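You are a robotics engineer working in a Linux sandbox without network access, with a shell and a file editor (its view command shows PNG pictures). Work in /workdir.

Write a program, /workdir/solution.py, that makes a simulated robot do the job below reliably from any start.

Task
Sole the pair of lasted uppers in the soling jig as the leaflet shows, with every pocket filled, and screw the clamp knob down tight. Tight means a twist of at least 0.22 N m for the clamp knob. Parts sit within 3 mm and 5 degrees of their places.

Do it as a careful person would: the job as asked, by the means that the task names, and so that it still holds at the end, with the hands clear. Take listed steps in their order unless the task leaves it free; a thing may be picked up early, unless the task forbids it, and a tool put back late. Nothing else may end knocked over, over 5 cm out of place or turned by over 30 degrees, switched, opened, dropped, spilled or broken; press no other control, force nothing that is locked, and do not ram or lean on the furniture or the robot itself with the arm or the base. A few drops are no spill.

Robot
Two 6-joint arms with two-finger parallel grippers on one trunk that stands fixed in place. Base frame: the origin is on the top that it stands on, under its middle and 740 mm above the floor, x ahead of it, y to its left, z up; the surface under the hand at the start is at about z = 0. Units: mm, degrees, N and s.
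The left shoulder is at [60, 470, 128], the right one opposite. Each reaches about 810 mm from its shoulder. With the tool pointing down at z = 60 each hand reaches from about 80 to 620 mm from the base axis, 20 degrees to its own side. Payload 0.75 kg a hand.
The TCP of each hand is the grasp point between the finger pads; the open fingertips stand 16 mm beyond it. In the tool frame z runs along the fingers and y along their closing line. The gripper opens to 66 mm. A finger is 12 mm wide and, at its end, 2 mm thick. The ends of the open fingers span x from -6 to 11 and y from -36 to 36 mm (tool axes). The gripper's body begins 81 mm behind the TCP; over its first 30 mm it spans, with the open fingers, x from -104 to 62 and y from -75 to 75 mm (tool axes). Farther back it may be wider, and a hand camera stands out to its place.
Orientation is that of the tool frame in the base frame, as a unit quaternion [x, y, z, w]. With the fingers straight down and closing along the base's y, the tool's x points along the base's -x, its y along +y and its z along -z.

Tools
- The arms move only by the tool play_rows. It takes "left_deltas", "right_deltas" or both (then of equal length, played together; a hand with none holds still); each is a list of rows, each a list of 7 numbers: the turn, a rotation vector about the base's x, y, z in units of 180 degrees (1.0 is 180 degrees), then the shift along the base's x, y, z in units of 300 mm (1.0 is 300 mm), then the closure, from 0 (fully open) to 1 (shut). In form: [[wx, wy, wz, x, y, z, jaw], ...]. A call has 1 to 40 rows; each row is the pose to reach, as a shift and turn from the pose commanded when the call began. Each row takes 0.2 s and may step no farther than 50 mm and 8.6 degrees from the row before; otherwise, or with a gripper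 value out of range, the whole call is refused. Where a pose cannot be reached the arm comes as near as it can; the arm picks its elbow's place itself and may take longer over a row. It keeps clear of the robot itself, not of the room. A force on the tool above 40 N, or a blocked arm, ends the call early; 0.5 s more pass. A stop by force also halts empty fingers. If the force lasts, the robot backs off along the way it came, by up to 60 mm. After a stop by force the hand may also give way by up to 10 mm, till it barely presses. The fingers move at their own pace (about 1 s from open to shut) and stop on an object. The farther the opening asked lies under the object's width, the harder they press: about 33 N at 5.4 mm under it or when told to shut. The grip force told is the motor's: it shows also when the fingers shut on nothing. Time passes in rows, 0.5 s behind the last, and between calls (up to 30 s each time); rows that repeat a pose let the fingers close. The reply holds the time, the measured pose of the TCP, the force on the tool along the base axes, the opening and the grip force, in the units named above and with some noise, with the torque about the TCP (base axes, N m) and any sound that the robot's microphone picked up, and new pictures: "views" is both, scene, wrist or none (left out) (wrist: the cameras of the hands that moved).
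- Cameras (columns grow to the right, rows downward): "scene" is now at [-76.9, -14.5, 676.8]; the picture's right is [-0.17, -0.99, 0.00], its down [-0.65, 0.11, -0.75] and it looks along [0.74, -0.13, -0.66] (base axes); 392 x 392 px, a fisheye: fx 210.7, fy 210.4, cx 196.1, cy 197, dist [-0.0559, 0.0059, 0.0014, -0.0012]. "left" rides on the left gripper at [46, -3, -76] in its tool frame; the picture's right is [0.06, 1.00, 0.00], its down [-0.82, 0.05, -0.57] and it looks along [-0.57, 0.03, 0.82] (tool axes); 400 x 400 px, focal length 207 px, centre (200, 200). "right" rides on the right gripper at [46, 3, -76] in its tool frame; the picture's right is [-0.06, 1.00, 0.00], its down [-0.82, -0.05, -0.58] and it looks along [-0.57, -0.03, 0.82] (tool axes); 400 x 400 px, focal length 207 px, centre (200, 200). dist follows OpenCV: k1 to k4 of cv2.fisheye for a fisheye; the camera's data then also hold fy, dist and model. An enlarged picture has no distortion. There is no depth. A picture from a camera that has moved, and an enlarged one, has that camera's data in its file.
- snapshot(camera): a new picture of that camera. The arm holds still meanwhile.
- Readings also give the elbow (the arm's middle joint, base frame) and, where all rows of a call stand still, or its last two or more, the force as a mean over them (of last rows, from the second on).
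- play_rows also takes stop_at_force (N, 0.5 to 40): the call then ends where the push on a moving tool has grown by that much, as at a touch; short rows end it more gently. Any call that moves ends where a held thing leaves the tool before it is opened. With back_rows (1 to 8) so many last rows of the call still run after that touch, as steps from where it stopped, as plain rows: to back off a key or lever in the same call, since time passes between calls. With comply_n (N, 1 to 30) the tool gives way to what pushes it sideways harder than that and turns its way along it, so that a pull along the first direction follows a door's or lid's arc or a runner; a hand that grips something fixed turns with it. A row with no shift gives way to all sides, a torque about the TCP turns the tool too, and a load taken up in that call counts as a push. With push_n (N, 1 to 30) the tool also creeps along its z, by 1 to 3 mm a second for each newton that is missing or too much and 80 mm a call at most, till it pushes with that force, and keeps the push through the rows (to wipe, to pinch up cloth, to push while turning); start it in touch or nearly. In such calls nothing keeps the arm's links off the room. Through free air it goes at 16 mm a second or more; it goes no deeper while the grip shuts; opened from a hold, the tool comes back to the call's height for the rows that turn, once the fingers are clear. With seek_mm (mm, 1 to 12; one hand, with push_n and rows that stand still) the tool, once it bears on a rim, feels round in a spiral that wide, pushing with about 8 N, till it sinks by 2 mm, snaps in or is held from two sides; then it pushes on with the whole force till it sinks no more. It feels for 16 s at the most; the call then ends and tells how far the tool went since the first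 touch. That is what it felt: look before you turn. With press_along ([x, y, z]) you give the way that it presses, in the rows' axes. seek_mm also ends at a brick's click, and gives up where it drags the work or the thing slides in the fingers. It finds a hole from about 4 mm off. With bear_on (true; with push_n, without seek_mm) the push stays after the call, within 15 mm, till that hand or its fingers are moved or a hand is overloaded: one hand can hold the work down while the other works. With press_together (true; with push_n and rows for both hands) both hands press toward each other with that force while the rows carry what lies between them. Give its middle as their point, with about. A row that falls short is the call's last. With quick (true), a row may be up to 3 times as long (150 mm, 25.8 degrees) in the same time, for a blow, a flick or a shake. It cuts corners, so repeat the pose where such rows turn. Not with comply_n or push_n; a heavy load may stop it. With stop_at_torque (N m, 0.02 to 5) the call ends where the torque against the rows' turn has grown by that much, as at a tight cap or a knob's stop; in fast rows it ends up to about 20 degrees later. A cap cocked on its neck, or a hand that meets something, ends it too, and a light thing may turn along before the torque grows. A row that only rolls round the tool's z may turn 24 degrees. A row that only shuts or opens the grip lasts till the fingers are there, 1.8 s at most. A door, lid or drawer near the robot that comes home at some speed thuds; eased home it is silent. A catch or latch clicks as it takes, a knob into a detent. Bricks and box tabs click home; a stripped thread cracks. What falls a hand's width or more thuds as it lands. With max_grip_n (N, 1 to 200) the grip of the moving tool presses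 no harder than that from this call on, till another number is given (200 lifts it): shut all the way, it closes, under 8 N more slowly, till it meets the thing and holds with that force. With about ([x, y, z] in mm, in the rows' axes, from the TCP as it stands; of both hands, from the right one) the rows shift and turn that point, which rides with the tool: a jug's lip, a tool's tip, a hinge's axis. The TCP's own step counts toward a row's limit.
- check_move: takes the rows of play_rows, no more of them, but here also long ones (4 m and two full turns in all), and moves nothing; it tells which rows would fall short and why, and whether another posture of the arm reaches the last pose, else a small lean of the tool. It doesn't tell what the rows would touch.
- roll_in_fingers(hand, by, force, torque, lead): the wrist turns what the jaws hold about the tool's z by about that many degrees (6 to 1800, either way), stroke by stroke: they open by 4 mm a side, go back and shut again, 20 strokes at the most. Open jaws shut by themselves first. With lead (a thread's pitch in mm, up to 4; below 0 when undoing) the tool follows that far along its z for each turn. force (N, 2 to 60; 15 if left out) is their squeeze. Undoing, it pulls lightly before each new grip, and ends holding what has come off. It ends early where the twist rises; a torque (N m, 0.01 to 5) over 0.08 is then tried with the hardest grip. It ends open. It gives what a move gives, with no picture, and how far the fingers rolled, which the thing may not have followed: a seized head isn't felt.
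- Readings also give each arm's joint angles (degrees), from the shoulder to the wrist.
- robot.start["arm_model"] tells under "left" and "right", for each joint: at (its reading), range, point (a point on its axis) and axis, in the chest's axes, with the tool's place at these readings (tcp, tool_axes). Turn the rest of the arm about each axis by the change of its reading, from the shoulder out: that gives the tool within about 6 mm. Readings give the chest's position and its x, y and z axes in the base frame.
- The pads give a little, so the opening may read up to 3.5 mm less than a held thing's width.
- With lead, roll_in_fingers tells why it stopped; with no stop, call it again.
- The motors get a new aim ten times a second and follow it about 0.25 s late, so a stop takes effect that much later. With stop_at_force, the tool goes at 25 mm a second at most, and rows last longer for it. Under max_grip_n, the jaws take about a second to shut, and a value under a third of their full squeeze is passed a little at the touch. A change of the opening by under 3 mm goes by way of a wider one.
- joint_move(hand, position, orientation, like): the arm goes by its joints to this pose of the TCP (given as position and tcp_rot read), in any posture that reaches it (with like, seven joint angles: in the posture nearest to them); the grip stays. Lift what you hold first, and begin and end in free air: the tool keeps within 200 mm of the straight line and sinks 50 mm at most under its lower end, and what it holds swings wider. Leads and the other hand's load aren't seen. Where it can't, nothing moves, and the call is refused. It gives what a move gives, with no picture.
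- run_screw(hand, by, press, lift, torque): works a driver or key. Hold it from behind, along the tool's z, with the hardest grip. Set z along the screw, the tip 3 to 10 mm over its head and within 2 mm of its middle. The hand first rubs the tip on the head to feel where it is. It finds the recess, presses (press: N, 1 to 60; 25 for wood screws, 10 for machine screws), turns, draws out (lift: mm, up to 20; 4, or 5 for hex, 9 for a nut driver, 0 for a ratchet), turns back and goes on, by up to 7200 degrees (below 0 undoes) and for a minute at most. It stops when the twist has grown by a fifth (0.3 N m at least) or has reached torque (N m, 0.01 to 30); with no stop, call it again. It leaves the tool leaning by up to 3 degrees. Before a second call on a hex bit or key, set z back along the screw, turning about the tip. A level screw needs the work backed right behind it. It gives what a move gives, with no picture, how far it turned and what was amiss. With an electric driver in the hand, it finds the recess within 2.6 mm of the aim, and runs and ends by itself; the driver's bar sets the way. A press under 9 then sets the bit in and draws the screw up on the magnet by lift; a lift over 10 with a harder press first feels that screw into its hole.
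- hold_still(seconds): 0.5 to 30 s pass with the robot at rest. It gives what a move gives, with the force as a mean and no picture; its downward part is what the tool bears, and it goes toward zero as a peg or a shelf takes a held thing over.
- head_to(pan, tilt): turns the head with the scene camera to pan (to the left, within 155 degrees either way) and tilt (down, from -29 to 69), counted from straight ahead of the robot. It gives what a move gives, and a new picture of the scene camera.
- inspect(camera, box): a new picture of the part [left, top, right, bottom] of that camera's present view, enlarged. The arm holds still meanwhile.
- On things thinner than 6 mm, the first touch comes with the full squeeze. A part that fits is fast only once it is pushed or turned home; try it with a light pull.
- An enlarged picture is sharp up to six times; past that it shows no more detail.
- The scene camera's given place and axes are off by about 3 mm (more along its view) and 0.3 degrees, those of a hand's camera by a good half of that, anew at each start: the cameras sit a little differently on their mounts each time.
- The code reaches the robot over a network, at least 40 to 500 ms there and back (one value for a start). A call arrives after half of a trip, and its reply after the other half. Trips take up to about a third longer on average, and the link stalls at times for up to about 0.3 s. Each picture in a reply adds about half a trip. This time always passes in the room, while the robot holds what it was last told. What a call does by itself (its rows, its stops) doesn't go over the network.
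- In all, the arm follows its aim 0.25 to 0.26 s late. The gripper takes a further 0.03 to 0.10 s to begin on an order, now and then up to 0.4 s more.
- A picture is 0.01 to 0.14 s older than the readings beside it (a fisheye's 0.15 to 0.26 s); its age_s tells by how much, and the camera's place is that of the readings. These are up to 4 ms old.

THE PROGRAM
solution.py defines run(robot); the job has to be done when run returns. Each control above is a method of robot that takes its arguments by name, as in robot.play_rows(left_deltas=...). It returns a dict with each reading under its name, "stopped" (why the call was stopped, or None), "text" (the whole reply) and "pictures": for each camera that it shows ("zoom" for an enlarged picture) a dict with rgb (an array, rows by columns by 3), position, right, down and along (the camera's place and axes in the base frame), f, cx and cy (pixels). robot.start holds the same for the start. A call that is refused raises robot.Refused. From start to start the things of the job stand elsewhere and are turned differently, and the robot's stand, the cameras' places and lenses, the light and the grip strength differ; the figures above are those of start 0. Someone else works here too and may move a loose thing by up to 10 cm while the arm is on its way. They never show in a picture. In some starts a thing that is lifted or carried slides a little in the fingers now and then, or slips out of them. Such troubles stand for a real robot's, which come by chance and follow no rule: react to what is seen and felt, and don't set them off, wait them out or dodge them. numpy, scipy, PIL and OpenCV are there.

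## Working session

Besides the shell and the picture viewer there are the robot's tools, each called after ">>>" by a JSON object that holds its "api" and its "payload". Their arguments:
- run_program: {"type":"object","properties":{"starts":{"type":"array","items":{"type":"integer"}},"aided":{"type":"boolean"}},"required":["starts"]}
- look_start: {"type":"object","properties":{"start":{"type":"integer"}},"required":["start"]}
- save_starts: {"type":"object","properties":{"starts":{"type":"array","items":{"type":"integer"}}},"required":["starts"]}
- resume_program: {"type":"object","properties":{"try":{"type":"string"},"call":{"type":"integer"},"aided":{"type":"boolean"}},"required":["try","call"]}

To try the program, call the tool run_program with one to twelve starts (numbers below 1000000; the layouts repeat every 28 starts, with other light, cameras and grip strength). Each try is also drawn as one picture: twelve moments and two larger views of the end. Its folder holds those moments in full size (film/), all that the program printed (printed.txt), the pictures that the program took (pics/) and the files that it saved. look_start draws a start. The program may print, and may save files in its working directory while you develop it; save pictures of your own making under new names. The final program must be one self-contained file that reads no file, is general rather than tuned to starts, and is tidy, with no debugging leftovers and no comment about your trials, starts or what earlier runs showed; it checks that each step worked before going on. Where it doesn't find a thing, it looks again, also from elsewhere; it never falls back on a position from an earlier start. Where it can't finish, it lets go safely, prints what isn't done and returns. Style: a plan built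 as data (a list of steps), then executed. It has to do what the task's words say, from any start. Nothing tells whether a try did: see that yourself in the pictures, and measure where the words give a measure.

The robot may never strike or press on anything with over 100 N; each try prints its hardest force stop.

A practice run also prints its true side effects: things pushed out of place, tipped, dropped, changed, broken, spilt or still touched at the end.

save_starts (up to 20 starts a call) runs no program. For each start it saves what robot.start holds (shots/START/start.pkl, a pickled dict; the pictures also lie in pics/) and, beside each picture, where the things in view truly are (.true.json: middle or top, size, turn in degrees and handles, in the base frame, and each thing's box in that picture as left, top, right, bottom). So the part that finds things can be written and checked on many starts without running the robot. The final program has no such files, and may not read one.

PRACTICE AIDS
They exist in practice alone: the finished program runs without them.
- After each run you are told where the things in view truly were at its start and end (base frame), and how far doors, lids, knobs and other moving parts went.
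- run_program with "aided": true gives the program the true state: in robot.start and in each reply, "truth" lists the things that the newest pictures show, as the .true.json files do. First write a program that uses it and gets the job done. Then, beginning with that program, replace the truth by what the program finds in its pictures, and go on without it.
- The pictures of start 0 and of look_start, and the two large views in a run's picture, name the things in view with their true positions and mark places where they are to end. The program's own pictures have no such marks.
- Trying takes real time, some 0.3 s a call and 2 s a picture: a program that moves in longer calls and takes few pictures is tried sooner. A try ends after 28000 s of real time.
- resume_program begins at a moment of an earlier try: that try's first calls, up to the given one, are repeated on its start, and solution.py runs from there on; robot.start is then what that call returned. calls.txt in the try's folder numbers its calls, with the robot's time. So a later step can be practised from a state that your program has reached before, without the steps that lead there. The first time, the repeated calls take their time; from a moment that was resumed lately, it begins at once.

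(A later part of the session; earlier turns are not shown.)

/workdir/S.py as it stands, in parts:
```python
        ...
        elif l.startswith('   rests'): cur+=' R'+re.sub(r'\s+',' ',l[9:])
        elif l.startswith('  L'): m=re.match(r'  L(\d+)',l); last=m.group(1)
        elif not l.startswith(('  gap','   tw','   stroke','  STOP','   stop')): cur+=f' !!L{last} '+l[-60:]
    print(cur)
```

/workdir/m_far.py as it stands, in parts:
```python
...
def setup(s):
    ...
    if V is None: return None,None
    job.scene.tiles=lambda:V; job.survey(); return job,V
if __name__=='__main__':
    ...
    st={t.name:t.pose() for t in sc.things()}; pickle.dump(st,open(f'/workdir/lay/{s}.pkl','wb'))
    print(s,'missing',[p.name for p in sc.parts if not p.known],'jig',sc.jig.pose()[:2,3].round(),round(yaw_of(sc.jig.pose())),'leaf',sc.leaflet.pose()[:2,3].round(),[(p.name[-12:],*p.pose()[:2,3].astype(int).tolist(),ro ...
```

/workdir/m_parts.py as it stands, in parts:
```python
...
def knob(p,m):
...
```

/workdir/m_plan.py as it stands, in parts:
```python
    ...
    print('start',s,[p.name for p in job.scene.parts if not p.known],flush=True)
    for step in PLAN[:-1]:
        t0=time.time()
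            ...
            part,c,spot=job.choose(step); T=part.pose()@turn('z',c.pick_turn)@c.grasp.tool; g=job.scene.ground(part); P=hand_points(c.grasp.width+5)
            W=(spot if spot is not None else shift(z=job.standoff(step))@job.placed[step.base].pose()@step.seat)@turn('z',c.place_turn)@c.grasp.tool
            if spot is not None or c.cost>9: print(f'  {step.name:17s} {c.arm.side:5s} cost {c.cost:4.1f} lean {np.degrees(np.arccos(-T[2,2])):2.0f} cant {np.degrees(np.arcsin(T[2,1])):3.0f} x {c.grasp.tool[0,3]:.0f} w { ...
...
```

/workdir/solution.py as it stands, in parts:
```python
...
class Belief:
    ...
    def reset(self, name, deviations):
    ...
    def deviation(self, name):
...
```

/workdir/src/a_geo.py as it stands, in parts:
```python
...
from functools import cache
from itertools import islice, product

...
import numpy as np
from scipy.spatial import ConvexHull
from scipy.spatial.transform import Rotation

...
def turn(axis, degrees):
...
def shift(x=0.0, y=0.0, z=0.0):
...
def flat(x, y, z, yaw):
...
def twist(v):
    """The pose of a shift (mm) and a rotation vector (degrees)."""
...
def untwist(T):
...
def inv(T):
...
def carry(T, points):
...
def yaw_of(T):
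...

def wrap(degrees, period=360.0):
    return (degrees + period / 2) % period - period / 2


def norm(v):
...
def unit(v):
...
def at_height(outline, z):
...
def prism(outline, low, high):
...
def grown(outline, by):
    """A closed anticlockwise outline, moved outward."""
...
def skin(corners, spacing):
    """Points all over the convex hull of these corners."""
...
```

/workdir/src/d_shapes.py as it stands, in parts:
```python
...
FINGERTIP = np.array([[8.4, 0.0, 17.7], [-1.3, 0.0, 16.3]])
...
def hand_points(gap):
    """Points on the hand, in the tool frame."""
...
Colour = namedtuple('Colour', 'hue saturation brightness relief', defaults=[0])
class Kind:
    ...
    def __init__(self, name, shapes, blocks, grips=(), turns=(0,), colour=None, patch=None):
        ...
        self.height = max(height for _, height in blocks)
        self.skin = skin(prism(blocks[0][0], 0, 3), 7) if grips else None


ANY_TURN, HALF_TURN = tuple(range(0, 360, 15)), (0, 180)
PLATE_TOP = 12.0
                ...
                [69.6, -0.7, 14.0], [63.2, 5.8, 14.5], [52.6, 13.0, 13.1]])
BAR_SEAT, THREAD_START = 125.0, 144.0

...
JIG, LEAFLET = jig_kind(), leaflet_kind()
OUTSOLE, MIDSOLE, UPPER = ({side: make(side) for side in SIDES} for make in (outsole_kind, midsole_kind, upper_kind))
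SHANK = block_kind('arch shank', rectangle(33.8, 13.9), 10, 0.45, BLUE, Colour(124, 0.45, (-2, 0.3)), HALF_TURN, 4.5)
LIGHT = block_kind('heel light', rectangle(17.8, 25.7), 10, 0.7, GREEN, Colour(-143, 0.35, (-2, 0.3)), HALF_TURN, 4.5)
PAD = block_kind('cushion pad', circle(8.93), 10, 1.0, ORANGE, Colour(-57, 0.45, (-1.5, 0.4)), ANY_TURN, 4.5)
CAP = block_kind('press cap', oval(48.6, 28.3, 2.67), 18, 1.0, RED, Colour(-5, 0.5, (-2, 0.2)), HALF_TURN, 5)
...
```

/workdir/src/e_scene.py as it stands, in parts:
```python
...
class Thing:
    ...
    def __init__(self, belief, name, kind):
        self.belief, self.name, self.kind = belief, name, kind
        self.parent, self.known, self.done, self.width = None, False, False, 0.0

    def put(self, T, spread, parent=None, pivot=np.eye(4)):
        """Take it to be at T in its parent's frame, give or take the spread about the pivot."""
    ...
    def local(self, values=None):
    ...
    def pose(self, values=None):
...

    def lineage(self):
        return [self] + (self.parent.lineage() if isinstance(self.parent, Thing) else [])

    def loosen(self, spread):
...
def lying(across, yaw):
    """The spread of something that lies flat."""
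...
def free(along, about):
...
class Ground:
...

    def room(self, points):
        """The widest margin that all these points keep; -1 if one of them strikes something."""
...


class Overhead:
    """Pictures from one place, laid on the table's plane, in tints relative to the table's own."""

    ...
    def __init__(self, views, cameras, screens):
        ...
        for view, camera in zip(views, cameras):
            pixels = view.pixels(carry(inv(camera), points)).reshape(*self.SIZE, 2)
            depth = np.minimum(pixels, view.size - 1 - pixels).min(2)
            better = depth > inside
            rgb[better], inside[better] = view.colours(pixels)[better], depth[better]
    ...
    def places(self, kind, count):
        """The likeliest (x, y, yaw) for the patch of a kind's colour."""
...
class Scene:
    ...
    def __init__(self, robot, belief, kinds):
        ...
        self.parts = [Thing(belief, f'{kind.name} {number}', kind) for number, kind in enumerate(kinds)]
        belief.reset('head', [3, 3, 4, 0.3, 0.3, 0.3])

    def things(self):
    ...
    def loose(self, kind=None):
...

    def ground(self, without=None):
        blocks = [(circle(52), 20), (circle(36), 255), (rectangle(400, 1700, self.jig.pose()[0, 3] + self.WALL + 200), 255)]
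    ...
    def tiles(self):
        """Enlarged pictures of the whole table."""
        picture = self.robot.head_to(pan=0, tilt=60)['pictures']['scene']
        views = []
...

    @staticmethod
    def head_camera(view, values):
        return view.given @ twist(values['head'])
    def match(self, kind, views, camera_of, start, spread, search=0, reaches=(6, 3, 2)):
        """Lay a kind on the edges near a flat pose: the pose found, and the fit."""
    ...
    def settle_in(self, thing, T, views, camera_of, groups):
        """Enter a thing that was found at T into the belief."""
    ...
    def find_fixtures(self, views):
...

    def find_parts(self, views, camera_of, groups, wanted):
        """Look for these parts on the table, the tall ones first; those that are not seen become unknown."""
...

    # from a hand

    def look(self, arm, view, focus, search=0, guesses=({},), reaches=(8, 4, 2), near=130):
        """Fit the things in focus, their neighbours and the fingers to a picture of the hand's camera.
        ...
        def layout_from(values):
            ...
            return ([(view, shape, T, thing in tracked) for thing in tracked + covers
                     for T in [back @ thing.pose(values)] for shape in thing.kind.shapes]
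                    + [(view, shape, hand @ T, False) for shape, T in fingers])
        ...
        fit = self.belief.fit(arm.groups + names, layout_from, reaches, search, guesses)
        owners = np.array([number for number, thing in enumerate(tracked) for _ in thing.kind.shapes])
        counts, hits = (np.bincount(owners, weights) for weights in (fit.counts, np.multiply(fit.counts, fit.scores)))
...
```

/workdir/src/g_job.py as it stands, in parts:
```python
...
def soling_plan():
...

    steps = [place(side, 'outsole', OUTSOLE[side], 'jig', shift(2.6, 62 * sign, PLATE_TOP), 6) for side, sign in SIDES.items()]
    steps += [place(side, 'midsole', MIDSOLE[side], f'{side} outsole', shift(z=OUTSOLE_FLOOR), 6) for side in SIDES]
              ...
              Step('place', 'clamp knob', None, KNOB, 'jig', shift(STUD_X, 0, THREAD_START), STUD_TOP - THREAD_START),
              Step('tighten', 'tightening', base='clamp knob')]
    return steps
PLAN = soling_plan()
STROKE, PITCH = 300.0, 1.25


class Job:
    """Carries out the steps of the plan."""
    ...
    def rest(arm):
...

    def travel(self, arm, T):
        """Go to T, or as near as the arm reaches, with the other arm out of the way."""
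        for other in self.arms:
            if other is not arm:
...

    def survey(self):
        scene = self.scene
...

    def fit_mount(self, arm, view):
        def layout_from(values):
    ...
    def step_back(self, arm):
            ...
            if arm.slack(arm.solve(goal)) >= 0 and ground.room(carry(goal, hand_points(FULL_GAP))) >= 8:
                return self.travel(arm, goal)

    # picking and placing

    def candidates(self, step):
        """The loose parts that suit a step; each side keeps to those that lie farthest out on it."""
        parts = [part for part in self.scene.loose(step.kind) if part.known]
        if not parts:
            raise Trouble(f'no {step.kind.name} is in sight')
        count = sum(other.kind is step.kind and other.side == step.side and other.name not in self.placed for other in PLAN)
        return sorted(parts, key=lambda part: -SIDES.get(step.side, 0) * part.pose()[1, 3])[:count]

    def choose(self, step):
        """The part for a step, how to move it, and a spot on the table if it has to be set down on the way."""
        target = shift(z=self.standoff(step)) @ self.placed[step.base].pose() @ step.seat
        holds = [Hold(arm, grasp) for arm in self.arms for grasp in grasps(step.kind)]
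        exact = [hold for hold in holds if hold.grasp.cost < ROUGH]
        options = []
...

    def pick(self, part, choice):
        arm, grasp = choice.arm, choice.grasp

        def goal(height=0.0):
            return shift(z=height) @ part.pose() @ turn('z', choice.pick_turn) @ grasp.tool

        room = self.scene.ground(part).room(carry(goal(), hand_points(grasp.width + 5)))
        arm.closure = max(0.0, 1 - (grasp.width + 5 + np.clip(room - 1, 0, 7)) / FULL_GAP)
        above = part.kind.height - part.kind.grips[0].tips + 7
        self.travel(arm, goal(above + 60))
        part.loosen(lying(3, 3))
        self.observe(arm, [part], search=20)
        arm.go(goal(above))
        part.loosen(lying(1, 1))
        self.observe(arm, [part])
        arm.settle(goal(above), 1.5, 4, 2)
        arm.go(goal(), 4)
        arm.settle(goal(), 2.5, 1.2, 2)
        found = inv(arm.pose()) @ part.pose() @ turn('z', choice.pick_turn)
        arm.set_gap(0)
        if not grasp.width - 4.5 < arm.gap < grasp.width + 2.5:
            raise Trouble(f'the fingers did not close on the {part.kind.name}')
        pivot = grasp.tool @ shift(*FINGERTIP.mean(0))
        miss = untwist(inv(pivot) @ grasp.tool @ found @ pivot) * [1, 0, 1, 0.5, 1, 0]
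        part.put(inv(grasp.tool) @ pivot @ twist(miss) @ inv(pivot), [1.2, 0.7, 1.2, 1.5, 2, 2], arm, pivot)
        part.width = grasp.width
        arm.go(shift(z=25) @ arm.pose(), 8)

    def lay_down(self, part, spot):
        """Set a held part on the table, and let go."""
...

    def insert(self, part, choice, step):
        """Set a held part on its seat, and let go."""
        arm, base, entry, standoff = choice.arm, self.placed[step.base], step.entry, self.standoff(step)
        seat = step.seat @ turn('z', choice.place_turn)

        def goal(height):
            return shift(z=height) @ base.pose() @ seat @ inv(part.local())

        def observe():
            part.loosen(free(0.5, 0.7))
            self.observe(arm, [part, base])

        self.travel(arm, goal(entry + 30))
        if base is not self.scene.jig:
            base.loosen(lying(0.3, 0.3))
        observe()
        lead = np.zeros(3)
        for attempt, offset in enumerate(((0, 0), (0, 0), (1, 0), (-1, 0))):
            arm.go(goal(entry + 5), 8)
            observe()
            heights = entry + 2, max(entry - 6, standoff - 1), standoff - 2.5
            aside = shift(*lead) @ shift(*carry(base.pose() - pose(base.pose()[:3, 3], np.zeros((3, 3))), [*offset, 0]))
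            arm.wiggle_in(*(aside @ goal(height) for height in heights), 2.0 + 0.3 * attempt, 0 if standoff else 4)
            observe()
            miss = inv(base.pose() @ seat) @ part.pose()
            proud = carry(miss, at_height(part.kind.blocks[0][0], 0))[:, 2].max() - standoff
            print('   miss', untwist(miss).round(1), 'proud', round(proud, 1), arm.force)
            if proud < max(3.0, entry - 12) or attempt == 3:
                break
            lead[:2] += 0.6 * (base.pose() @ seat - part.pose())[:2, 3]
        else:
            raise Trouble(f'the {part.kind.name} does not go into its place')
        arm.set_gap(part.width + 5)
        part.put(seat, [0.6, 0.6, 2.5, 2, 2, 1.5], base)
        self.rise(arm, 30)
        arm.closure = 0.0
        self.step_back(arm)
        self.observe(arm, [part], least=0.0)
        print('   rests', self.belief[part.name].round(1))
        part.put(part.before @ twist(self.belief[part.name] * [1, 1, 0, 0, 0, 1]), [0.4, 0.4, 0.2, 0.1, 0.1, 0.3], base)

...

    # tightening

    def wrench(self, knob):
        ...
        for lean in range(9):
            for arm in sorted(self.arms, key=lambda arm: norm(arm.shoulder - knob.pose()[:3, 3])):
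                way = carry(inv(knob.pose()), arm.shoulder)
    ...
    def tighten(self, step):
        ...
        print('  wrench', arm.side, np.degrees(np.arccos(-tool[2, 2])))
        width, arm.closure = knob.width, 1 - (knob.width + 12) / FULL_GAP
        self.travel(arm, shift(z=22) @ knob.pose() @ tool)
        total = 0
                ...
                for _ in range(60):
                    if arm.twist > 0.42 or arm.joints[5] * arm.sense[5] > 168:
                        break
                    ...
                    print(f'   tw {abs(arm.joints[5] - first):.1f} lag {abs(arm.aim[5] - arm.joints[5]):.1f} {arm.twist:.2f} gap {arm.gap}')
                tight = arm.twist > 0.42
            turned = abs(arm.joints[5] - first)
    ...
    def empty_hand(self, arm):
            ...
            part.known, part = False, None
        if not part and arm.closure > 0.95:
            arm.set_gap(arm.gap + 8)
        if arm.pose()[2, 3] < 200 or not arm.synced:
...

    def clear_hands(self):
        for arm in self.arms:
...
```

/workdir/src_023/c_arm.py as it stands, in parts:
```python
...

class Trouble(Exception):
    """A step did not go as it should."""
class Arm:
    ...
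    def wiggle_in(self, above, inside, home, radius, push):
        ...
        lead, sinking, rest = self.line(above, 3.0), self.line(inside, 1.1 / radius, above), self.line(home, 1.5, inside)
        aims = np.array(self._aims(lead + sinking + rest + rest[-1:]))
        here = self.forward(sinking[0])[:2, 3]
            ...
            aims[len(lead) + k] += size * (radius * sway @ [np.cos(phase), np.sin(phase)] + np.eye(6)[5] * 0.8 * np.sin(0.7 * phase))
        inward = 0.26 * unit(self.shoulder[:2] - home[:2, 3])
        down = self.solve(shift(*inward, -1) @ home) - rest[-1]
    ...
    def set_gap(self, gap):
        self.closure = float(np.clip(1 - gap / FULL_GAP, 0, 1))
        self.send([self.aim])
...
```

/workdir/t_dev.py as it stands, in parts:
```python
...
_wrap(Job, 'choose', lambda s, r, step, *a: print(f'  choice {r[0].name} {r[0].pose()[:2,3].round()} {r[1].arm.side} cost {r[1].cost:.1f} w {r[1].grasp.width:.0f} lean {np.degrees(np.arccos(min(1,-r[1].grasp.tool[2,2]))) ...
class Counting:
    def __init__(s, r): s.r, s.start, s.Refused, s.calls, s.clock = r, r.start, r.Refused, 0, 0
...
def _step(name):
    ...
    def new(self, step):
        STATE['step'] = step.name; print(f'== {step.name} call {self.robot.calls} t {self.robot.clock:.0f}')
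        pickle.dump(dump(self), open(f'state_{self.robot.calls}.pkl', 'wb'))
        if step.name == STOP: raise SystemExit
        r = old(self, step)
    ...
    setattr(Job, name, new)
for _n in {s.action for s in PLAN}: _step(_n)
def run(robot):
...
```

```bash
cd /workdir && python - <<'EOF'
def sub(f,a,b,n=1):
    s=open(f).read(); assert s.count(a)>=1,(f,a); open(f,'w').write(s.replace(a,b,n))
def between(f,a,b,new):
    s=open(f).read(); i=s.index(a); j=s.index(b,i) if b else len(s); open(f,'w').write(s[:i]+new+s[j:])
sub('src/a_geo.py',"from scipy.spatial import ConvexHull\n","from scipy.optimize import linprog\nfrom scipy.spatial import ConvexHull\n")
sub('src/a_geo.py',"def wrap(","def tilt_of(T):\n    return np.degrees(np.arccos(np.clip(T[2, 2], -1, 1)))\n\n\ndef wrap(")
between('src/c_arm.py',"        aims = np.array(self._aims(lead + sinking","        inward =",'''        path = np.array(lead + sinking + rest + rest[-1:])
        here = self.forward(sinking[0])[:2, 3]
        J = np.array([self.forward(sinking[0] + step)[:2, 3] - here for step in 0.1 * np.eye(6)]).T / 0.1
        free_joints = np.diag([1, 0, 0, 0.3, 1, 0])
        sway = free_joints @ J.T @ inv(J @ free_joints @ J.T)
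        for k in range(len(sinking) + len(rest) - 1):
            size, phase = min(1.0, (k + 1) / 4) if k < len(sinking) else 0.5, k * 2 * np.pi / 6
            path[len(lead) + k] += size * (radius * sway @ [np.cos(phase), np.sin(phase)] + np.eye(6)[5] * 0.7 * np.sin(0.7 * phase))
        aims = self._aims(path)
''')
f='src/d_shapes.py'
sub(f,"        self.skin = skin(prism(blocks[0][0], 0, 3), 7) if grips else None\n","""        self.length = np.ptp(blocks[0][0], axis=0).max()
        if grips:
            self.skin, self.feet = skin(prism(blocks[0][0], 0, 3), 7), skin(prism(grown(blocks[0][0], -3), 0, 0.1), 4)
""")
for k in ('BLUE, Colour(124, 0.45, (-2, 0.3)), HALF_TURN, ','GREEN, Colour(-143, 0.35, (-2, 0.3)), HALF_TURN, ','ORANGE, Colour(-57, 0.45, (-1.5, 0.4)), ANY_TURN, '): sub(f,k+'4.5',k+'5')
sub(f,"THREAD_START = 125.0, 144.0","THREAD_START = 125.0, 145.0")
f='src/e_scene.py'
sub(f,"        self.parent, self.known, self.done, self.width = None, False, False, 0.0\n","        self.parent, self.known, self.done, self.unsure, self.width = None, False, False, False, 0.0\n")
sub(f,"    def lineage(self):",'''    def middle(self):
        return carry(self.pose(), self.kind.middle)

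    def shapes(self):
        return self.kind.sunk if self.done else self.kind.shapes

    def lineage(self):''')
between(f,"    def room(self, points):","class Overhead",'''    def under(self, points):
        i, j = np.clip(np.round(points[:, :2] - self.CORNER).astype(int), 0, self.SIZE - 1).T
        return self.levels[i, j]

    def room(self, points):
        """The widest margin that all these points keep; -1 if one of them strikes something."""
        clear = np.all(self.under(points) <= np.minimum(points[:, 2:], 254), 0).sum()
        return self.MARGINS[clear - 1] if clear else -1

    def resting(self, kind, T):
        """How a kind comes to lie if it is let down over the flat pose T."""
        heights = self.under(carry(T, kind.feet))[:, 0].astype(float)
        if not heights.any():
            return T
        plane = np.c_[kind.feet[:, :2], np.ones(len(heights))]
        ahead, aside, height = linprog([0, 0, 1], -plane, -heights, bounds=[(-0.5, 0.5), (-0.5, 0.5), (0, None)]).x
        return T @ twist([0, 0, height, *np.degrees(np.arctan([aside, -ahead])), 0])

    def landing(self, kind, eye, x, y, yaw):
        """The lowest resting pose of a kind whose patch shows, from the eye, as if it lay on the table at x, y."""
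        for lift in (*range(0, 40, 4), *range(40, 160, 12)):
            xy = eye[:2] + ([x, y] - eye[:2]) * (1 - lift / (eye[2] - kind.patch[1]))
            T = self.resting(kind, flat(*xy, 0, yaw) @ shift(*-kind.middle))
            if carry(T, kind.middle)[2] <= lift + 2:
                break
        return T


''')
sub(f,"            depth = np.minimum(pixels, view.size - 1 - pixels).min(2)\n","            depth = np.minimum(pixels, view.size - 1 - pixels).min(2) * (seen[:, 2] > 20).reshape(self.SIZE)\n")
sub(f,"            pixels = view.pixels(carry(inv(camera), points)).reshape(*self.SIZE, 2)\n","            seen = carry(inv(camera), points)\n            pixels = view.pixels(seen).reshape(*self.SIZE, 2)\n")
sub(f,"    def ground(self, without=None):",'''    def missing(self):
        return [part for part in self.loose() if not part.known]

    def ground(self, without=None):''')
between(f,"    def find_parts(self","    # from a hand",'''    def screens(self):
        """Points round each of the things whose colours could be taken for a part's."""
        tall = [thing for thing in self.things() if thing is not self.jig and thing.kind.height > 50]
        arcs = [carry(self.jig.pose(), prism(outline, PLATE_TOP, top)) for outline, top in JIG.blocks[2:]]
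        return arcs + [carry(thing.pose(), np.vstack([shape.points for shape in thing.kind.shapes])) for thing in tall]

    def find_parts(self, views, camera_of, groups):
        """Look for the missing parts, the tall ones first."""
        cameras = [camera_of(view, self.belief) for view in views]
        for tall in (True, False):
            batch = [part for part in self.missing() if (part.kind.height > 50) == tall]
            overhead, ground, sightings = Overhead(views, cameras, self.screens()), self.ground(), []
            for kind in dict.fromkeys(part.kind for part in batch):
                for place in overhead.places(kind, sum(part.kind.colour == kind.colour for part in self.parts) + 2):
                    sightings.append((*self.sighting(kind, place, ground, views, cameras, camera_of), kind))
            for score, T, view, kind in sorted(sightings, key=lambda sighting: -sighting[0]):
                wanted = [part for part in batch if part.kind is kind and not part.known]
                rivals = [part for part in self.parts if part.known and (part.kind.colour == kind.colour or kind.colour.hue is None)]
                if score > 0.5 and wanted and all(norm((carry(T, kind.middle) - part.middle())[:2]) > 12 for part in rivals):
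                    self.settle_in(wanted[0], T, [view], camera_of, groups)

    def sighting(self, kind, place, ground, views, cameras, camera_of):
        """How well a kind fits round a patch of its colour, its pose there, and the view that shows it."""
        x, y, yaw = place
        centred = [np.abs(view.pixels(carry(inv(camera), [[x, y, kind.patch[1]]]))[0] - view.size / 2).max()
                   for view, camera in zip(views, cameras)]
        view, eye = views[np.argmin(centred)], cameras[0][:3, 3]
        extra = range(0, 360, 24) if kind.height > 50 else {1: HALF_TURN, 2: (0, 45, 90, 135)}.get(len(kind.turns), (0,))
        found = [self.match(kind, [view], camera_of, ground.landing(kind, eye, x, y, yaw + e), [8, 8, 12], 10) for e in extra]
        T, _ = max(found, key=lambda pair: pair[1].merit)
        found += [self.match(kind, [view], camera_of, T @ offset, [8, 8, 12])
                  for offset in (shift(), shift(x=-4), shift(x=4), shift(y=-3), shift(y=3))]
        T, fit = max(found, key=lambda pair: pair[1].merit)
        return fit.merit, T, view

''')
sub(f,"for T in [back @ thing.pose(values)] for shape in thing.kind.shapes]","for T in [back @ thing.pose(values)] for shape in thing.shapes()]")
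sub(f,"for number, thing in enumerate(tracked) for _ in thing.kind.shapes]","for number, thing in enumerate(tracked) for _ in thing.shapes()]")

f='src/g_job.py'
sub(f,"STROKE, PITCH = 300.0, 1.25\n","""STROKE, PITCH, TIGHT = 300.0, 1.25, 0.42  # the twist that counts as tight leaves room for the wrist's friction
VANTAGES = ((0, 10, -40), (80, 15, -100), (-60, 22, -60), (-140, 22, -50), (30, 25, -30), (-100, 12, -60), (120, 22, -70),
            (-30, 28, -90), (0, 5, 0), (90, 5, 0), (-90, 5, 0), (180, 5, 0))  # the left hand's yaw, lean and the lean's bearing
""")
between(f,"    def survey(self):","    def fit_mount(",'''    def vantages(self, arm, point, distance):
        """Tool poses, with room all round, from which the hand's camera looks at a point in various ways."""
        sign, ground = SIDES[arm.side], self.scene.ground()
        for yaw, lean, bearing in VANTAGES:
            R = turn('z', sign * bearing) @ turn('y', -lean) @ turn('z', sign * (yaw - bearing)) @ DOWN
            eye = point - distance * carry(R, [-0.2, 0, 0.98])
            T = shift(*(eye - carry(R, arm.mount()[:3, 3]))) @ R
            if arm.slack(arm.solve(T)) >= 0 and ground.room(carry(shift(z=-20) @ T, hand_points(FULL_GAP))) >= 15:
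                yield T

    def nearest_first(self, point):
        return sorted(self.arms, key=lambda arm: norm(arm.shoulder - point))

    def prepare(self):
        scene = self.scene
        for arm in self.arms:
            arm.jump(self.rest(arm))
        views = scene.tiles()
        scene.find_fixtures(views)
        scene.find_parts(views, scene.head_camera, ['head'])
        for arm in self.arms:
            self.calibrate(arm)
        self.search()

    def survey(self):
        """Find the loose parts anew; those that lie elsewhere than before may have fallen, and need a closer look."""
        scene = self.scene
        before = [(part.kind, part.middle()) for part in scene.loose() if part.known and not part.unsure]
        for part in scene.loose():
            part.known = False
        scene.find_parts(scene.tiles(), scene.head_camera, ['head'])
        self.search()
        for part in scene.loose():
            part.unsure = part.known and (part.middle()[2] > 1 or all(
                norm(part.middle() - middle) > 10 for kind, middle in before if kind is part.kind))

    def search(self):
        """Look with the hands' cameras for the parts that the head does not see."""
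        scene = self.scene
        corners = [carry(scene.leaflet.pose(), [110, y, 0]) for y in (-260, 260)]
        others = [np.array([x, y * sign, 0]) for x, y in ((420, 500), (380, 260), (120, 200)) for sign in (-1, 1)]
        for point in corners + [carry(scene.jig.pose(), [0, y, 20]) for y in (-60, 60)] + others:
            if not scene.missing():
                break
            arm = self.nearest_first(point)[0]
            for T in islice(self.vantages(arm, point, 330), 1):
                self.travel(arm, T)
                scene.find_parts([arm.view()], lambda view, values: arm.camera(values), arm.groups)

    def examine(self, part):
        """Look from several sides at a part that may lie aslant or on something."""
        level = flat(*part.pose()[:2, 3], 0, yaw_of(part.pose()))
        part.put(self.scene.ground(part).resting(part.kind, level), free(4, 6))
        point = part.middle()
        for arm, T in islice(((arm, T) for arm in self.nearest_first(point) for T in self.vantages(arm, point, 210)), 3):
            arm.closure = 0.0
            self.travel(arm, T)
            self.observe(arm, [part], search=20)
        if part.middle()[2] < 2.5 and tilt_of(part.pose()) < 200 / part.kind.length:
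            part.put(flat(*part.pose()[:2, 3], 0, yaw_of(part.pose())), lying(1, 1))
        part.unsure = False

    def calibrate(self, arm):
        """Learn the arm's errors from looks at the jig in various postures."""
        jig, count = self.scene.jig, 0
        for T in self.vantages(arm, carry(jig.pose(), [0, 10 * SIDES[arm.side], 10]), 330):
            self.travel(arm, T)
            view = arm.view()
            if not count:
                self.fit_mount(arm, view)
            rolls = [{(arm.groups[0], 5): roll} for roll in ((0,) if count else (-5, 0, 5))]
            fit = self.scene.look(arm, view, [jig], 24 if count else 40, rolls, (10, 5, 3, 2), near=0)
            if fit.score[jig] > 0.5:
                self.belief.accept(fit)
                count += 1
            if count == 5:
                break
        if count < 2:
            raise Trouble(f'the {arm.side} hand does not see the jig')

''')
between(f,"    def candidates(self","    def choose(",'''    def candidates(self, step):
        """The loose parts that suit a step. One that has fallen on something comes first; else each side keeps to its own."""
        parts = [part for part in self.scene.loose(step.kind) if part.known]
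        if not parts:
            raise Trouble(f'no {step.kind.name} is in sight')
        for part in parts:
            if part.unsure:
                self.examine(part)
        count = sum(other.kind is step.kind and other.side == step.side and other.name not in self.placed for other in PLAN)
        perched = [part for part in parts if part.middle()[2] > 2.5]
        return perched or sorted(parts, key=lambda part: -SIDES.get(step.side, 0) * part.pose()[1, 3])[:count]

''')
sub(f,"target = shift(z=self.standoff(step)) @ self.placed","target = shift(z=step.entry + 0.6 - step.kind.grips[0].tips if sinks(step) else 0) @ self.placed")
sub(f,"class Job:",'''def sinks(step):
    """Whether the part goes wholly into a pocket, where the fingertips cannot follow it."""
    return step.entry == step.kind.height


class Job:''')
between(f,"    @staticmethod\n    def standoff","    def lay_down(",'''    def pick(self, part, choice):
        arm, grasp, kind = choice.arm, choice.grasp, part.kind

        def goal(height):
            return part.pose() @ shift(z=height) @ turn('z', choice.pick_turn) @ grasp.tool

        room = self.scene.ground(part).room(carry(goal(0), hand_points(grasp.width + 5)))
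        arm.closure = max(0.0, 1 - (grasp.width + 5 + np.clip(room - 1, 0, 7)) / FULL_GAP)
        above = kind.height + 7 - carry(grasp.tool, hand_points(grasp.width + 12))[:, 2].min()
        self.travel(arm, goal(above + 60))
        part.loosen(lying(3, 3))
        self.observe(arm, [part], search=20)
        arm.go(goal(above))
        part.loosen(lying(1, 1))
        self.observe(arm, [part])
        arm.settle(goal(above), 1.5, 4, 2)
        arm.go(goal(1), 4)
        arm.settle(goal(1), 2.5, 1.4, 2)
        arm.set_gap(0)
        if not grasp.width - 4.5 < arm.gap < grasp.width + 4:
            raise Trouble(f'the fingers did not close on the {kind.name}')
        found, pivot = inv(arm.pose()) @ part.pose() @ turn('z', choice.pick_turn), grasp.tool @ shift(*FINGERTIP.mean(0))
        miss = untwist(inv(pivot) @ grasp.tool @ found @ pivot) * [1, 0, 1, 0.5, 1, 0]
        about = np.clip(kind.length / 60, 0.7, 2)
        part.put(inv(grasp.tool) @ pivot @ twist(miss) @ inv(pivot), [1.2, 0.7, 1.2, about, about, about], arm, pivot)
        part.width = grasp.width
        arm.go(shift(z=25) @ arm.pose(), 8)

''')
between(f,"    def insert(self","    # tightening",'''    def insert(self, part, choice, step):
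        """Work a held part into its seat, and let go."""
        arm, base, entry = choice.arm, self.placed[step.base], step.entry
        seat = step.seat @ turn('z', choice.place_turn)

        def goal(height):
            return shift(z=height) @ base.pose() @ seat @ inv(part.local())

        def observe(slide):
            part.loosen(free(slide, slide * part.kind.length / 100))
            self.observe(arm, [part, base])

        self.travel(arm, goal(entry + 30))
        if base is not self.scene.jig:
            base.loosen(lying(0.3, 0.3))
        observe(1.0)
        lead = np.zeros(3)
        for attempt in range(8):
            arm.go(goal(entry + 5), 8)
            observe(0.5)
            stop = entry - carry(inv(part.local()), FINGERTIP)[:, 2].min() if sinks(step) else 0.0
            heights = entry + 2, max(entry - 6, stop - 1), stop - 2.5
            arm.wiggle_in(*(shift(*lead) @ goal(height) for height in heights), min(1.6 + 0.2 * attempt, 2.2), 3 if stop else 4)
            observe(0.0 if stop else 0.5)
            miss = (part.pose() - base.pose() @ seat)[:3, 3]
            print('   miss', untwist(inv(base.pose() @ seat) @ part.pose()).round(1), 'proud', round(miss[2] - stop if stop else proud(part, base.pose() @ seat), 1), 'stop', round(stop, 1), arm.force)
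            if stop and np.hypot(max(miss[2] - stop, 0) / 2.0, norm(miss[:2]) / 2.2) < 1:
                break
            if not stop and proud(part, base.pose() @ seat) < 0.52 * entry:
                break
            lead[:2] -= np.clip(0.5 * miss[:2], -1.5, 1.5)
        else:
            raise Trouble(f'the {part.kind.name} does not go into its place')
        arm.set_gap(part.width + 5)
        part.put(seat, [0.6, 0.6, 2.5, 2, 2, 1.5], base)
        part.unsure = True

    def check_by_touch(self, part, choice):
        """Press a part down into its pocket with the fingertips, which must then be level with the pocket's rim."""
        arm, base, kind = choice.arm, part.parent, part.kind

        def goal(height):
            return base.pose() @ part.before @ shift(z=kind.height - kind.grips[0].tips + height) @ choice.grasp.tool

        def touch():
            self.observe(arm, [base])
            return carry(inv(base.pose() @ part.before) @ arm.pose(), FINGERTIP)[:, 2].min() - kind.height

        arm.go(goal(14), 6)
        arm.set_gap(1)
        for attempt in range(2):
            arm.wiggle_in(goal(7), goal(2), goal(-2.5), 1.0 + attempt, 3)
            height = touch()
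            print('   touch', round(height, 1), arm.force)
            arm.go(goal(30), 8)
            if abs(height) < 2.0:
                return
        raise Trouble(f'the {kind.name} is not flush with its pocket')

    def check_by_sight(self, part, choice, step):
        arm = choice.arm
        self.rise(arm, 30)
        arm.closure = 0.0
        self.step_back(arm)
        self.observe(arm, [part], least=0.3)
        print('   rests', self.belief[part.name].round(1), round(proud(part, part.parent.pose() @ part.before), 1))
        if proud(part, part.parent.pose() @ part.before) > max(4.0, 0.3 * step.entry):
            raise Trouble(f'the {part.kind.name} is not down in its place')

    def place(self, step):
        part, choice, spot = self.choose(step)
        if spot is not None:
            self.pick(part, choice)
            self.lay_down(part, spot @ turn('z', choice.place_turn))
            part, choice, spot = self.choose(step)
            if spot is not None:
                raise Trouble(f'the {step.kind.name} still lies awkwardly')
        self.pick(part, choice)
        self.insert(part, choice, step)
        if sinks(step):
            self.check_by_touch(part, choice)
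        else:
            self.check_by_sight(part, choice, step)
        part.put(part.before @ twist(self.belief[part.name] * [1, 1, 0, 0, 0, 1]), [0.4, 0.4, 0.2, 0.1, 0.1, 0.3], part.parent)
        part.done, self.placed[step.name] = True, part

''')
sub(f,"class Job:",'''def proud(part, seat):
    """How far the highest point of a part's lower edge stands above its seat."""
    return carry(inv(seat) @ part.pose(), at_height(part.kind.blocks[0][0], 0))[:, 2].max()


class Job:''')
sub(f,"sorted(self.arms, key=lambda arm: norm(arm.shoulder - knob.pose()[:3, 3])):","self.nearest_first(knob.middle()):")
sub(f,"if arm.twist > 0.42 or","if arm.twist > TIGHT or"); sub(f,"tight = arm.twist > 0.42","tight = arm.twist > TIGHT")
sub(f,"        if not part and arm.closure > 0.95:\n","        if not part and arm.closure == 1:\n")
EOF
python - <<'EOF'
s=open('/workdir/m_far.py').read()
s=s.replace("job.scene.tiles=lambda:V; job.survey(); return job,V","sc=job.scene; sc.find_fixtures(V); sc.find_parts(V,sc.head_camera,['head']); return job,V")
s=s.replace("if p.known and min(norm","if p.known and (p.pose()[2,3]>0.5 or min(norm").replace("for a in job.arms)>540]","for a in job.arms)>540)]").replace("*p.pose()[:2,3].astype","*p.pose()[:3,3].astype")
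open('/workdir/m_far.py','w').write(s)
EOF
(OMP_NUM_THREADS=1 python m_far.py 0 1 2 3 4 5 6 7 8 > /tmp/p1.txt 2>&1 & OMP_NUM_THREADS=1 python m_far.py 9 10 11 12 13 14 15 16 17 18 > /tmp/p2.txt 2>&1; wait); cat /tmp/p1.txt /tmp/p2.txt
```

```text
0 missing [] jig [358.  34.] 0 leaf [498. 105.] [('press bar 18', 570, -222, 0, 21)]
1 missing ['arch shank 5'] jig [410. -20.] 0 leaf [545. -49.] [('shion pad 13', 503, 117, 0, 1)]
2 missing [] jig [409. -17.] 0 leaf [547. -18.] [('ht midsole 3', 617, -341, 0, -136)]
3 missing [] jig [418. -13.] 0 leaf [556. -13.] [('ushion pad 9', 605, -439, 0, 2), ('press bar 18', 662, -323, 0, 90)]
4 missing [] jig [358.  31.] 0 leaf [497.  38.] [('press bar 18', 602, -275, 0, 90)]
5 missing [] jig [407. -21.] 0 leaf [533. -31.] []
6 missing [] jig [408. -22.] 0 leaf [546. -24.] [('press bar 18', 622, -308, 0, 165)]
7 missing [] jig [354.  32.] 0 leaf [489.  51.] [('press bar 18', 567, -213, 0, 9)]
8 missing [] jig [407. -18.] 0 leaf [545. -15.] [('press bar 18', 611, -329, 0, 108)]
9 missing [] jig [407. -21.] 0 leaf [546. -20.] [('arch shank 4', 611, 299, 0, 16), ('ushion pad 8', 579, 253, 0, -1), ('press bar 18', 606, -371, 0, 75)]
10 missing [] jig [304. -17.] 0 leaf [447. -15.] []
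11 missing [] jig [360. -68.] 0 leaf [498. -67.] []
12 missing [] jig [416. -21.] 0 leaf [559.  -8.] []
13 missing [] jig [411. -24.] 0 leaf [546. -39.] [('ht outsole 1', 627, -357, 0, 113), ('eft upper 14', 607, 374, 0, 89)]
14 missing [] jig [407. -22.] 0 leaf [543. -15.] [('press bar 18', 623, -344, 0, -5)]
15 missing [] jig [408. -19.] 0 leaf [541. -43.] [('press bar 18', 621, -417, 0, -5)]
16 missing [] jig [361.  33.] 0 leaf [497.   8.] [('press bar 18', 593, -323, 0, 112)]
17 missing [] jig [361.  33.] 0 leaf [498.  42.] [('ght upper 15', 578, -300, 0, -17)]
18 missing [] jig [412. -17.] 0 leaf [552. -16.] [('eft upper 14', 629, 430, 0, 37)]
```

```bash
cd /workdir && cat > ed.py <<'EOF'
def sub(f,a,b,n=1):
    f='/workdir/src/'+f if '/' not in f and f[1]=='_' and f[0] in 'abcdefgh' else f
    s=open(f).read(); assert s.count(a)>=1,(f,a); open(f,'w').write(s.replace(a,b,n))
def between(f,a,b,new):
    f='/workdir/src/'+f if '/' not in f and f[1]=='_' and f[0] in 'abcdefgh' else f
    s=open(f).read(); i=s.index(a); j=s.index(b,i) if b else len(s); open(f,'w').write(s[:i]+new+s[j:])
EOF
python - <<'EOF'
from ed import *
f='e_scene.py'
sub('a_geo.py',"import islice, product","import cycle, islice, product")
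sub(f,"        belief.reset('head',","        self.tilts = cycle((60, 57, 63))\n        belief.reset('head',")
sub(f,"tilt=60)","tilt=next(self.tilts))")
sub(f,"        tall = [thing for thing in self.things() if thing is not self.jig and thing.kind.height > 50]\n","        tall = [self.leaflet] + [part for part in self.loose() if part.known and part.kind.height > 50]\n")
between(f,"                rivals = [","                    self.settle_in(wanted",'''                eye, top = cameras[0][:3, 3], kind.middle + [0, 0, kind.patch[1]]
                rivals = [carry(part.pose(), part.kind.middle + [0, 0, part.kind.patch[1]]) for part in self.parts
                          if part.known and (not part.done or part.kind.colour == kind.colour)]
                if score > 0.5 and wanted and all(norm(np.cross(unit(carry(T, top) - eye), rival - eye)) > 9 for rival in rivals):
''')
f='g_job.py'
between(f,"    def prepare(self):","    def search(self)",'''    def prepare(self, step):
        scene = self.scene
        for arm in self.arms:
            arm.jump(self.rest(arm))
        views = scene.tiles()
        scene.find_fixtures(views)
        scene.find_parts(views, scene.head_camera, ['head'])
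        for arm in self.arms:
            self.calibrate(arm)
        self.search()

    def survey(self):
        """Find the loose parts anew; those that lie elsewhere than before may have fallen, and need a closer look."""
        scene = self.scene
        lying_about = [part for part in scene.loose() if not part.known or part.parent is None]
        before = [(part.kind, part.middle()) for part in lying_about if part.known and not part.unsure]
        for part in lying_about:
            part.known = False
        scene.find_parts(scene.tiles(), scene.head_camera, ['head'])
        self.search()
        for part in lying_about:
            part.unsure = part.known and (part.middle()[2] > 1 or all(
                norm(part.middle() - middle) > 10 for kind, middle in before if kind is part.kind))

''')
sub(f,'''                self.travel(arm, T)
                scene.find_parts(''','''                self.travel(arm, T, FULL_GAP)
                scene.find_parts(''')
sub(f,'''        level = flat(*part.pose()[:2, 3], 0, yaw_of(part.pose()))
        part.put(self.scene.ground(part).resting(part.kind, level), free(4, 6))
        point = part.middle()
''','''        T = part.pose() if part.parent else self.scene.ground(part).resting(part.kind, levelled(part.pose()))
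        part.put(T, free(4, 6))
        point = part.middle()
''')
sub(f,'''            arm.closure = 0.0
            self.travel(arm, T)
            self.observe(arm, [part], search=20)''','''            self.travel(arm, T, FULL_GAP)
            self.observe(arm, [part], search=20)''')
sub(f,"            part.put(flat(*part.pose()[:2, 3], 0, yaw_of(part.pose())), lying(1, 1))","            part.put(levelled(part.pose()), lying(1, 1))")
sub('a_geo.py',"def tilt_of(","def levelled(T):\n    return flat(*T[:2, 3], 0, yaw_of(T))\n\n\ndef tilt_of(")
sub(f,'''    def travel(self, arm, T):
        """Go to T, or as near as the arm reaches, with the other arm out of the way."""
''','''    def travel(self, arm, T, gap=None):
        """Go to T, or as near as the arm reaches, with the other arm out of the way; the fingers go to the gap meanwhile."""
        if gap is not None:
            arm.closure = closure_for(gap)
''')
sub('c_arm.py',"class Trouble(",'''def closure_for(gap):
    return float(np.clip(1 - gap / FULL_GAP, 0, 1))


class Trouble(''')
sub('c_arm.py',"self.closure = float(np.clip(1 - gap / FULL_GAP, 0, 1))","self.closure = closure_for(gap)")
sub(f,"        arm.closure = max(0.0, 1 - (grasp.width + 5 + np.clip(room - 1, 0, 7)) / FULL_GAP)\n","")
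sub(f,"self.travel(arm, goal(above + 60))","self.travel(arm, goal(above + 60), grasp.width + 5 + np.clip(room - 1, 0, 7))")
sub(f,"                return self.travel(arm, goal)\n","                return self.travel(arm, goal, FULL_GAP)\n")
sub(f,"        arm.closure = 0.0\n        self.step_back(arm)","        self.step_back(arm)")
sub(f,"        width, arm.closure = knob.width, 1 - (knob.width + 12) / FULL_GAP\n        self.travel(arm, shift(z=22) @ knob.pose() @ tool)","        width = knob.width\n        self.travel(arm, shift(z=22) @ knob.pose() @ tool, width + 12)")
sub(f,"    steps = [place(side, 'outsole'","    steps = [Step('prepare', 'finding the things')]\n    steps += [place(side, 'outsole'")
sub(f,"              Step('tighten', 'tightening', base='clamp knob')]","              Step('tighten', 'tightening', base='clamp knob'),\n              Step('clear_hands', 'clearing the hands')]")
between(f,"    def clear_hands(self):",None,'''    def clear_hands(self, step=None):
        for arm in self.arms:
            self.empty_hand(arm)
        for arm in self.arms:
            self.park(arm)

    def carry_out(self, step):
        """Do a step; after a mishap, take stock and begin it again."""
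        for attempt in range(6):
            try:
                if attempt and self.scene.leaflet.known:
                    self.clear_hands()
                    self.survey()
                getattr(self, step.action)(step)
                return True
            except (Trouble, self.robot.Refused) as trouble:
                print(f'{step.name}: {trouble}')
        return False


def run(robot):
    job = Job(robot)
    for number, step in enumerate(PLAN):
        if not job.carry_out(step):
            print('Not done:', ', '.join(step.name for step in PLAN[number:-1]))
            if job.scene.leaflet.known:
                job.carry_out(PLAN[-1])
            return
''')
sub('t_dev.py',"for _n in {s.action for s in PLAN}: _step(_n)","for _n in {s.action for s in PLAN} - {'clear_hands'}: _step(_n)")
sub('t_dev.py',"        pickle.dump(dump(self), open(f'state_{self.robot.calls}.pkl', 'wb'))\n","")
sub('t_dev.py',"class Counting:","""def _known(s, r, views, *a):
    print('  found: missing', [p.name for p in s.missing()], 'raised', [(p.name, *p.middle().round().tolist()) for p in s.loose() if p.known and p.middle()[2] > 1])
    if len(views) == 1: STATE['n'] += 1; cv2.imwrite(f'L{STATE["n"]:03d}.jpg', views[0].rgb[..., ::-1].astype(np.uint8)); LOG.append(dict(n=-2, view={**views[0].__dict__, 'rgb': views[0].rgb.astype(np.uint8)}, cam=a[0](views[0], s.belief))); print(f'  L{STATE["n"]} search')
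_wrap(Scene, 'find_parts', _known)
_wrap(Job, 'examine', lambda s, r, p: print('  examined', p.name, p.middle().round(1), round(yaw_of(p.pose())), 'tilt', round(tilt_of(p.pose()), 1), s.belief.deviation(p.name)))
class Counting:""")
sub('m_plan.py',"PLAN[:-1]","PLAN[1:-2]"); sub('m_plan.py',"shift(z=job.standoff(step))","shift(z=5.6*sinks(step))")
sub('S.py',"        elif l.startswith('  L')","        elif l.startswith('   touch'): cur+=' T'+l.split()[1]\n        elif l.startswith('  L')")
sub('S.py',"'   stop')): cur+=f' !!L{last} '+l[-60:]","'   stop','  found: missing [] raised []')): cur+=f' !!L{last} '+l[-90:]")
sub('S.py',"cur=''\n","cur=''; last=0\n")
EOF
sed -n '/def tighten/,/def empty_hand/p' src/g_job.py | head -5; python m_plan.py 1 10; python mk.py t_dev.py; python -m pyflakes solution.py 2>/dev/null | head
```

```text
    def tighten(self, step):
        knob = self.placed[step.base]
        arm, tool = self.wrench(knob)
        print('  wrench', arm.side, np.degrees(np.arccos(-tool[2, 2])))
        width = knob.width
start 1 ['arch shank 5']
   right arch shank TROUBLE no arch shank is in sight
  right heel light  right cost  9.9 lean 12 cant  -0 x 7 w 26 room 6,1 slack 19,24 [ 148. -378.]  0.2s
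  right upper       left  cost  2.4 lean  0 cant  -0 x -40 w 18 room 15,15 slack 44,40 [510. 449.] RELAY [140.  30.] 1.6s
  right cap         left  cost  2.5 lean  0 cant  -0 x 4 w 28 room 15,15 slack 41,35 [160. 134.] RELAY [140.   0.] 1.9s
start 10 []
  left heel light   left  cost 11.6 lean 12 cant   0 x -0 w 26 room 2,1 slack 40,33 [188.  43.]  0.2s
1891 lines
```

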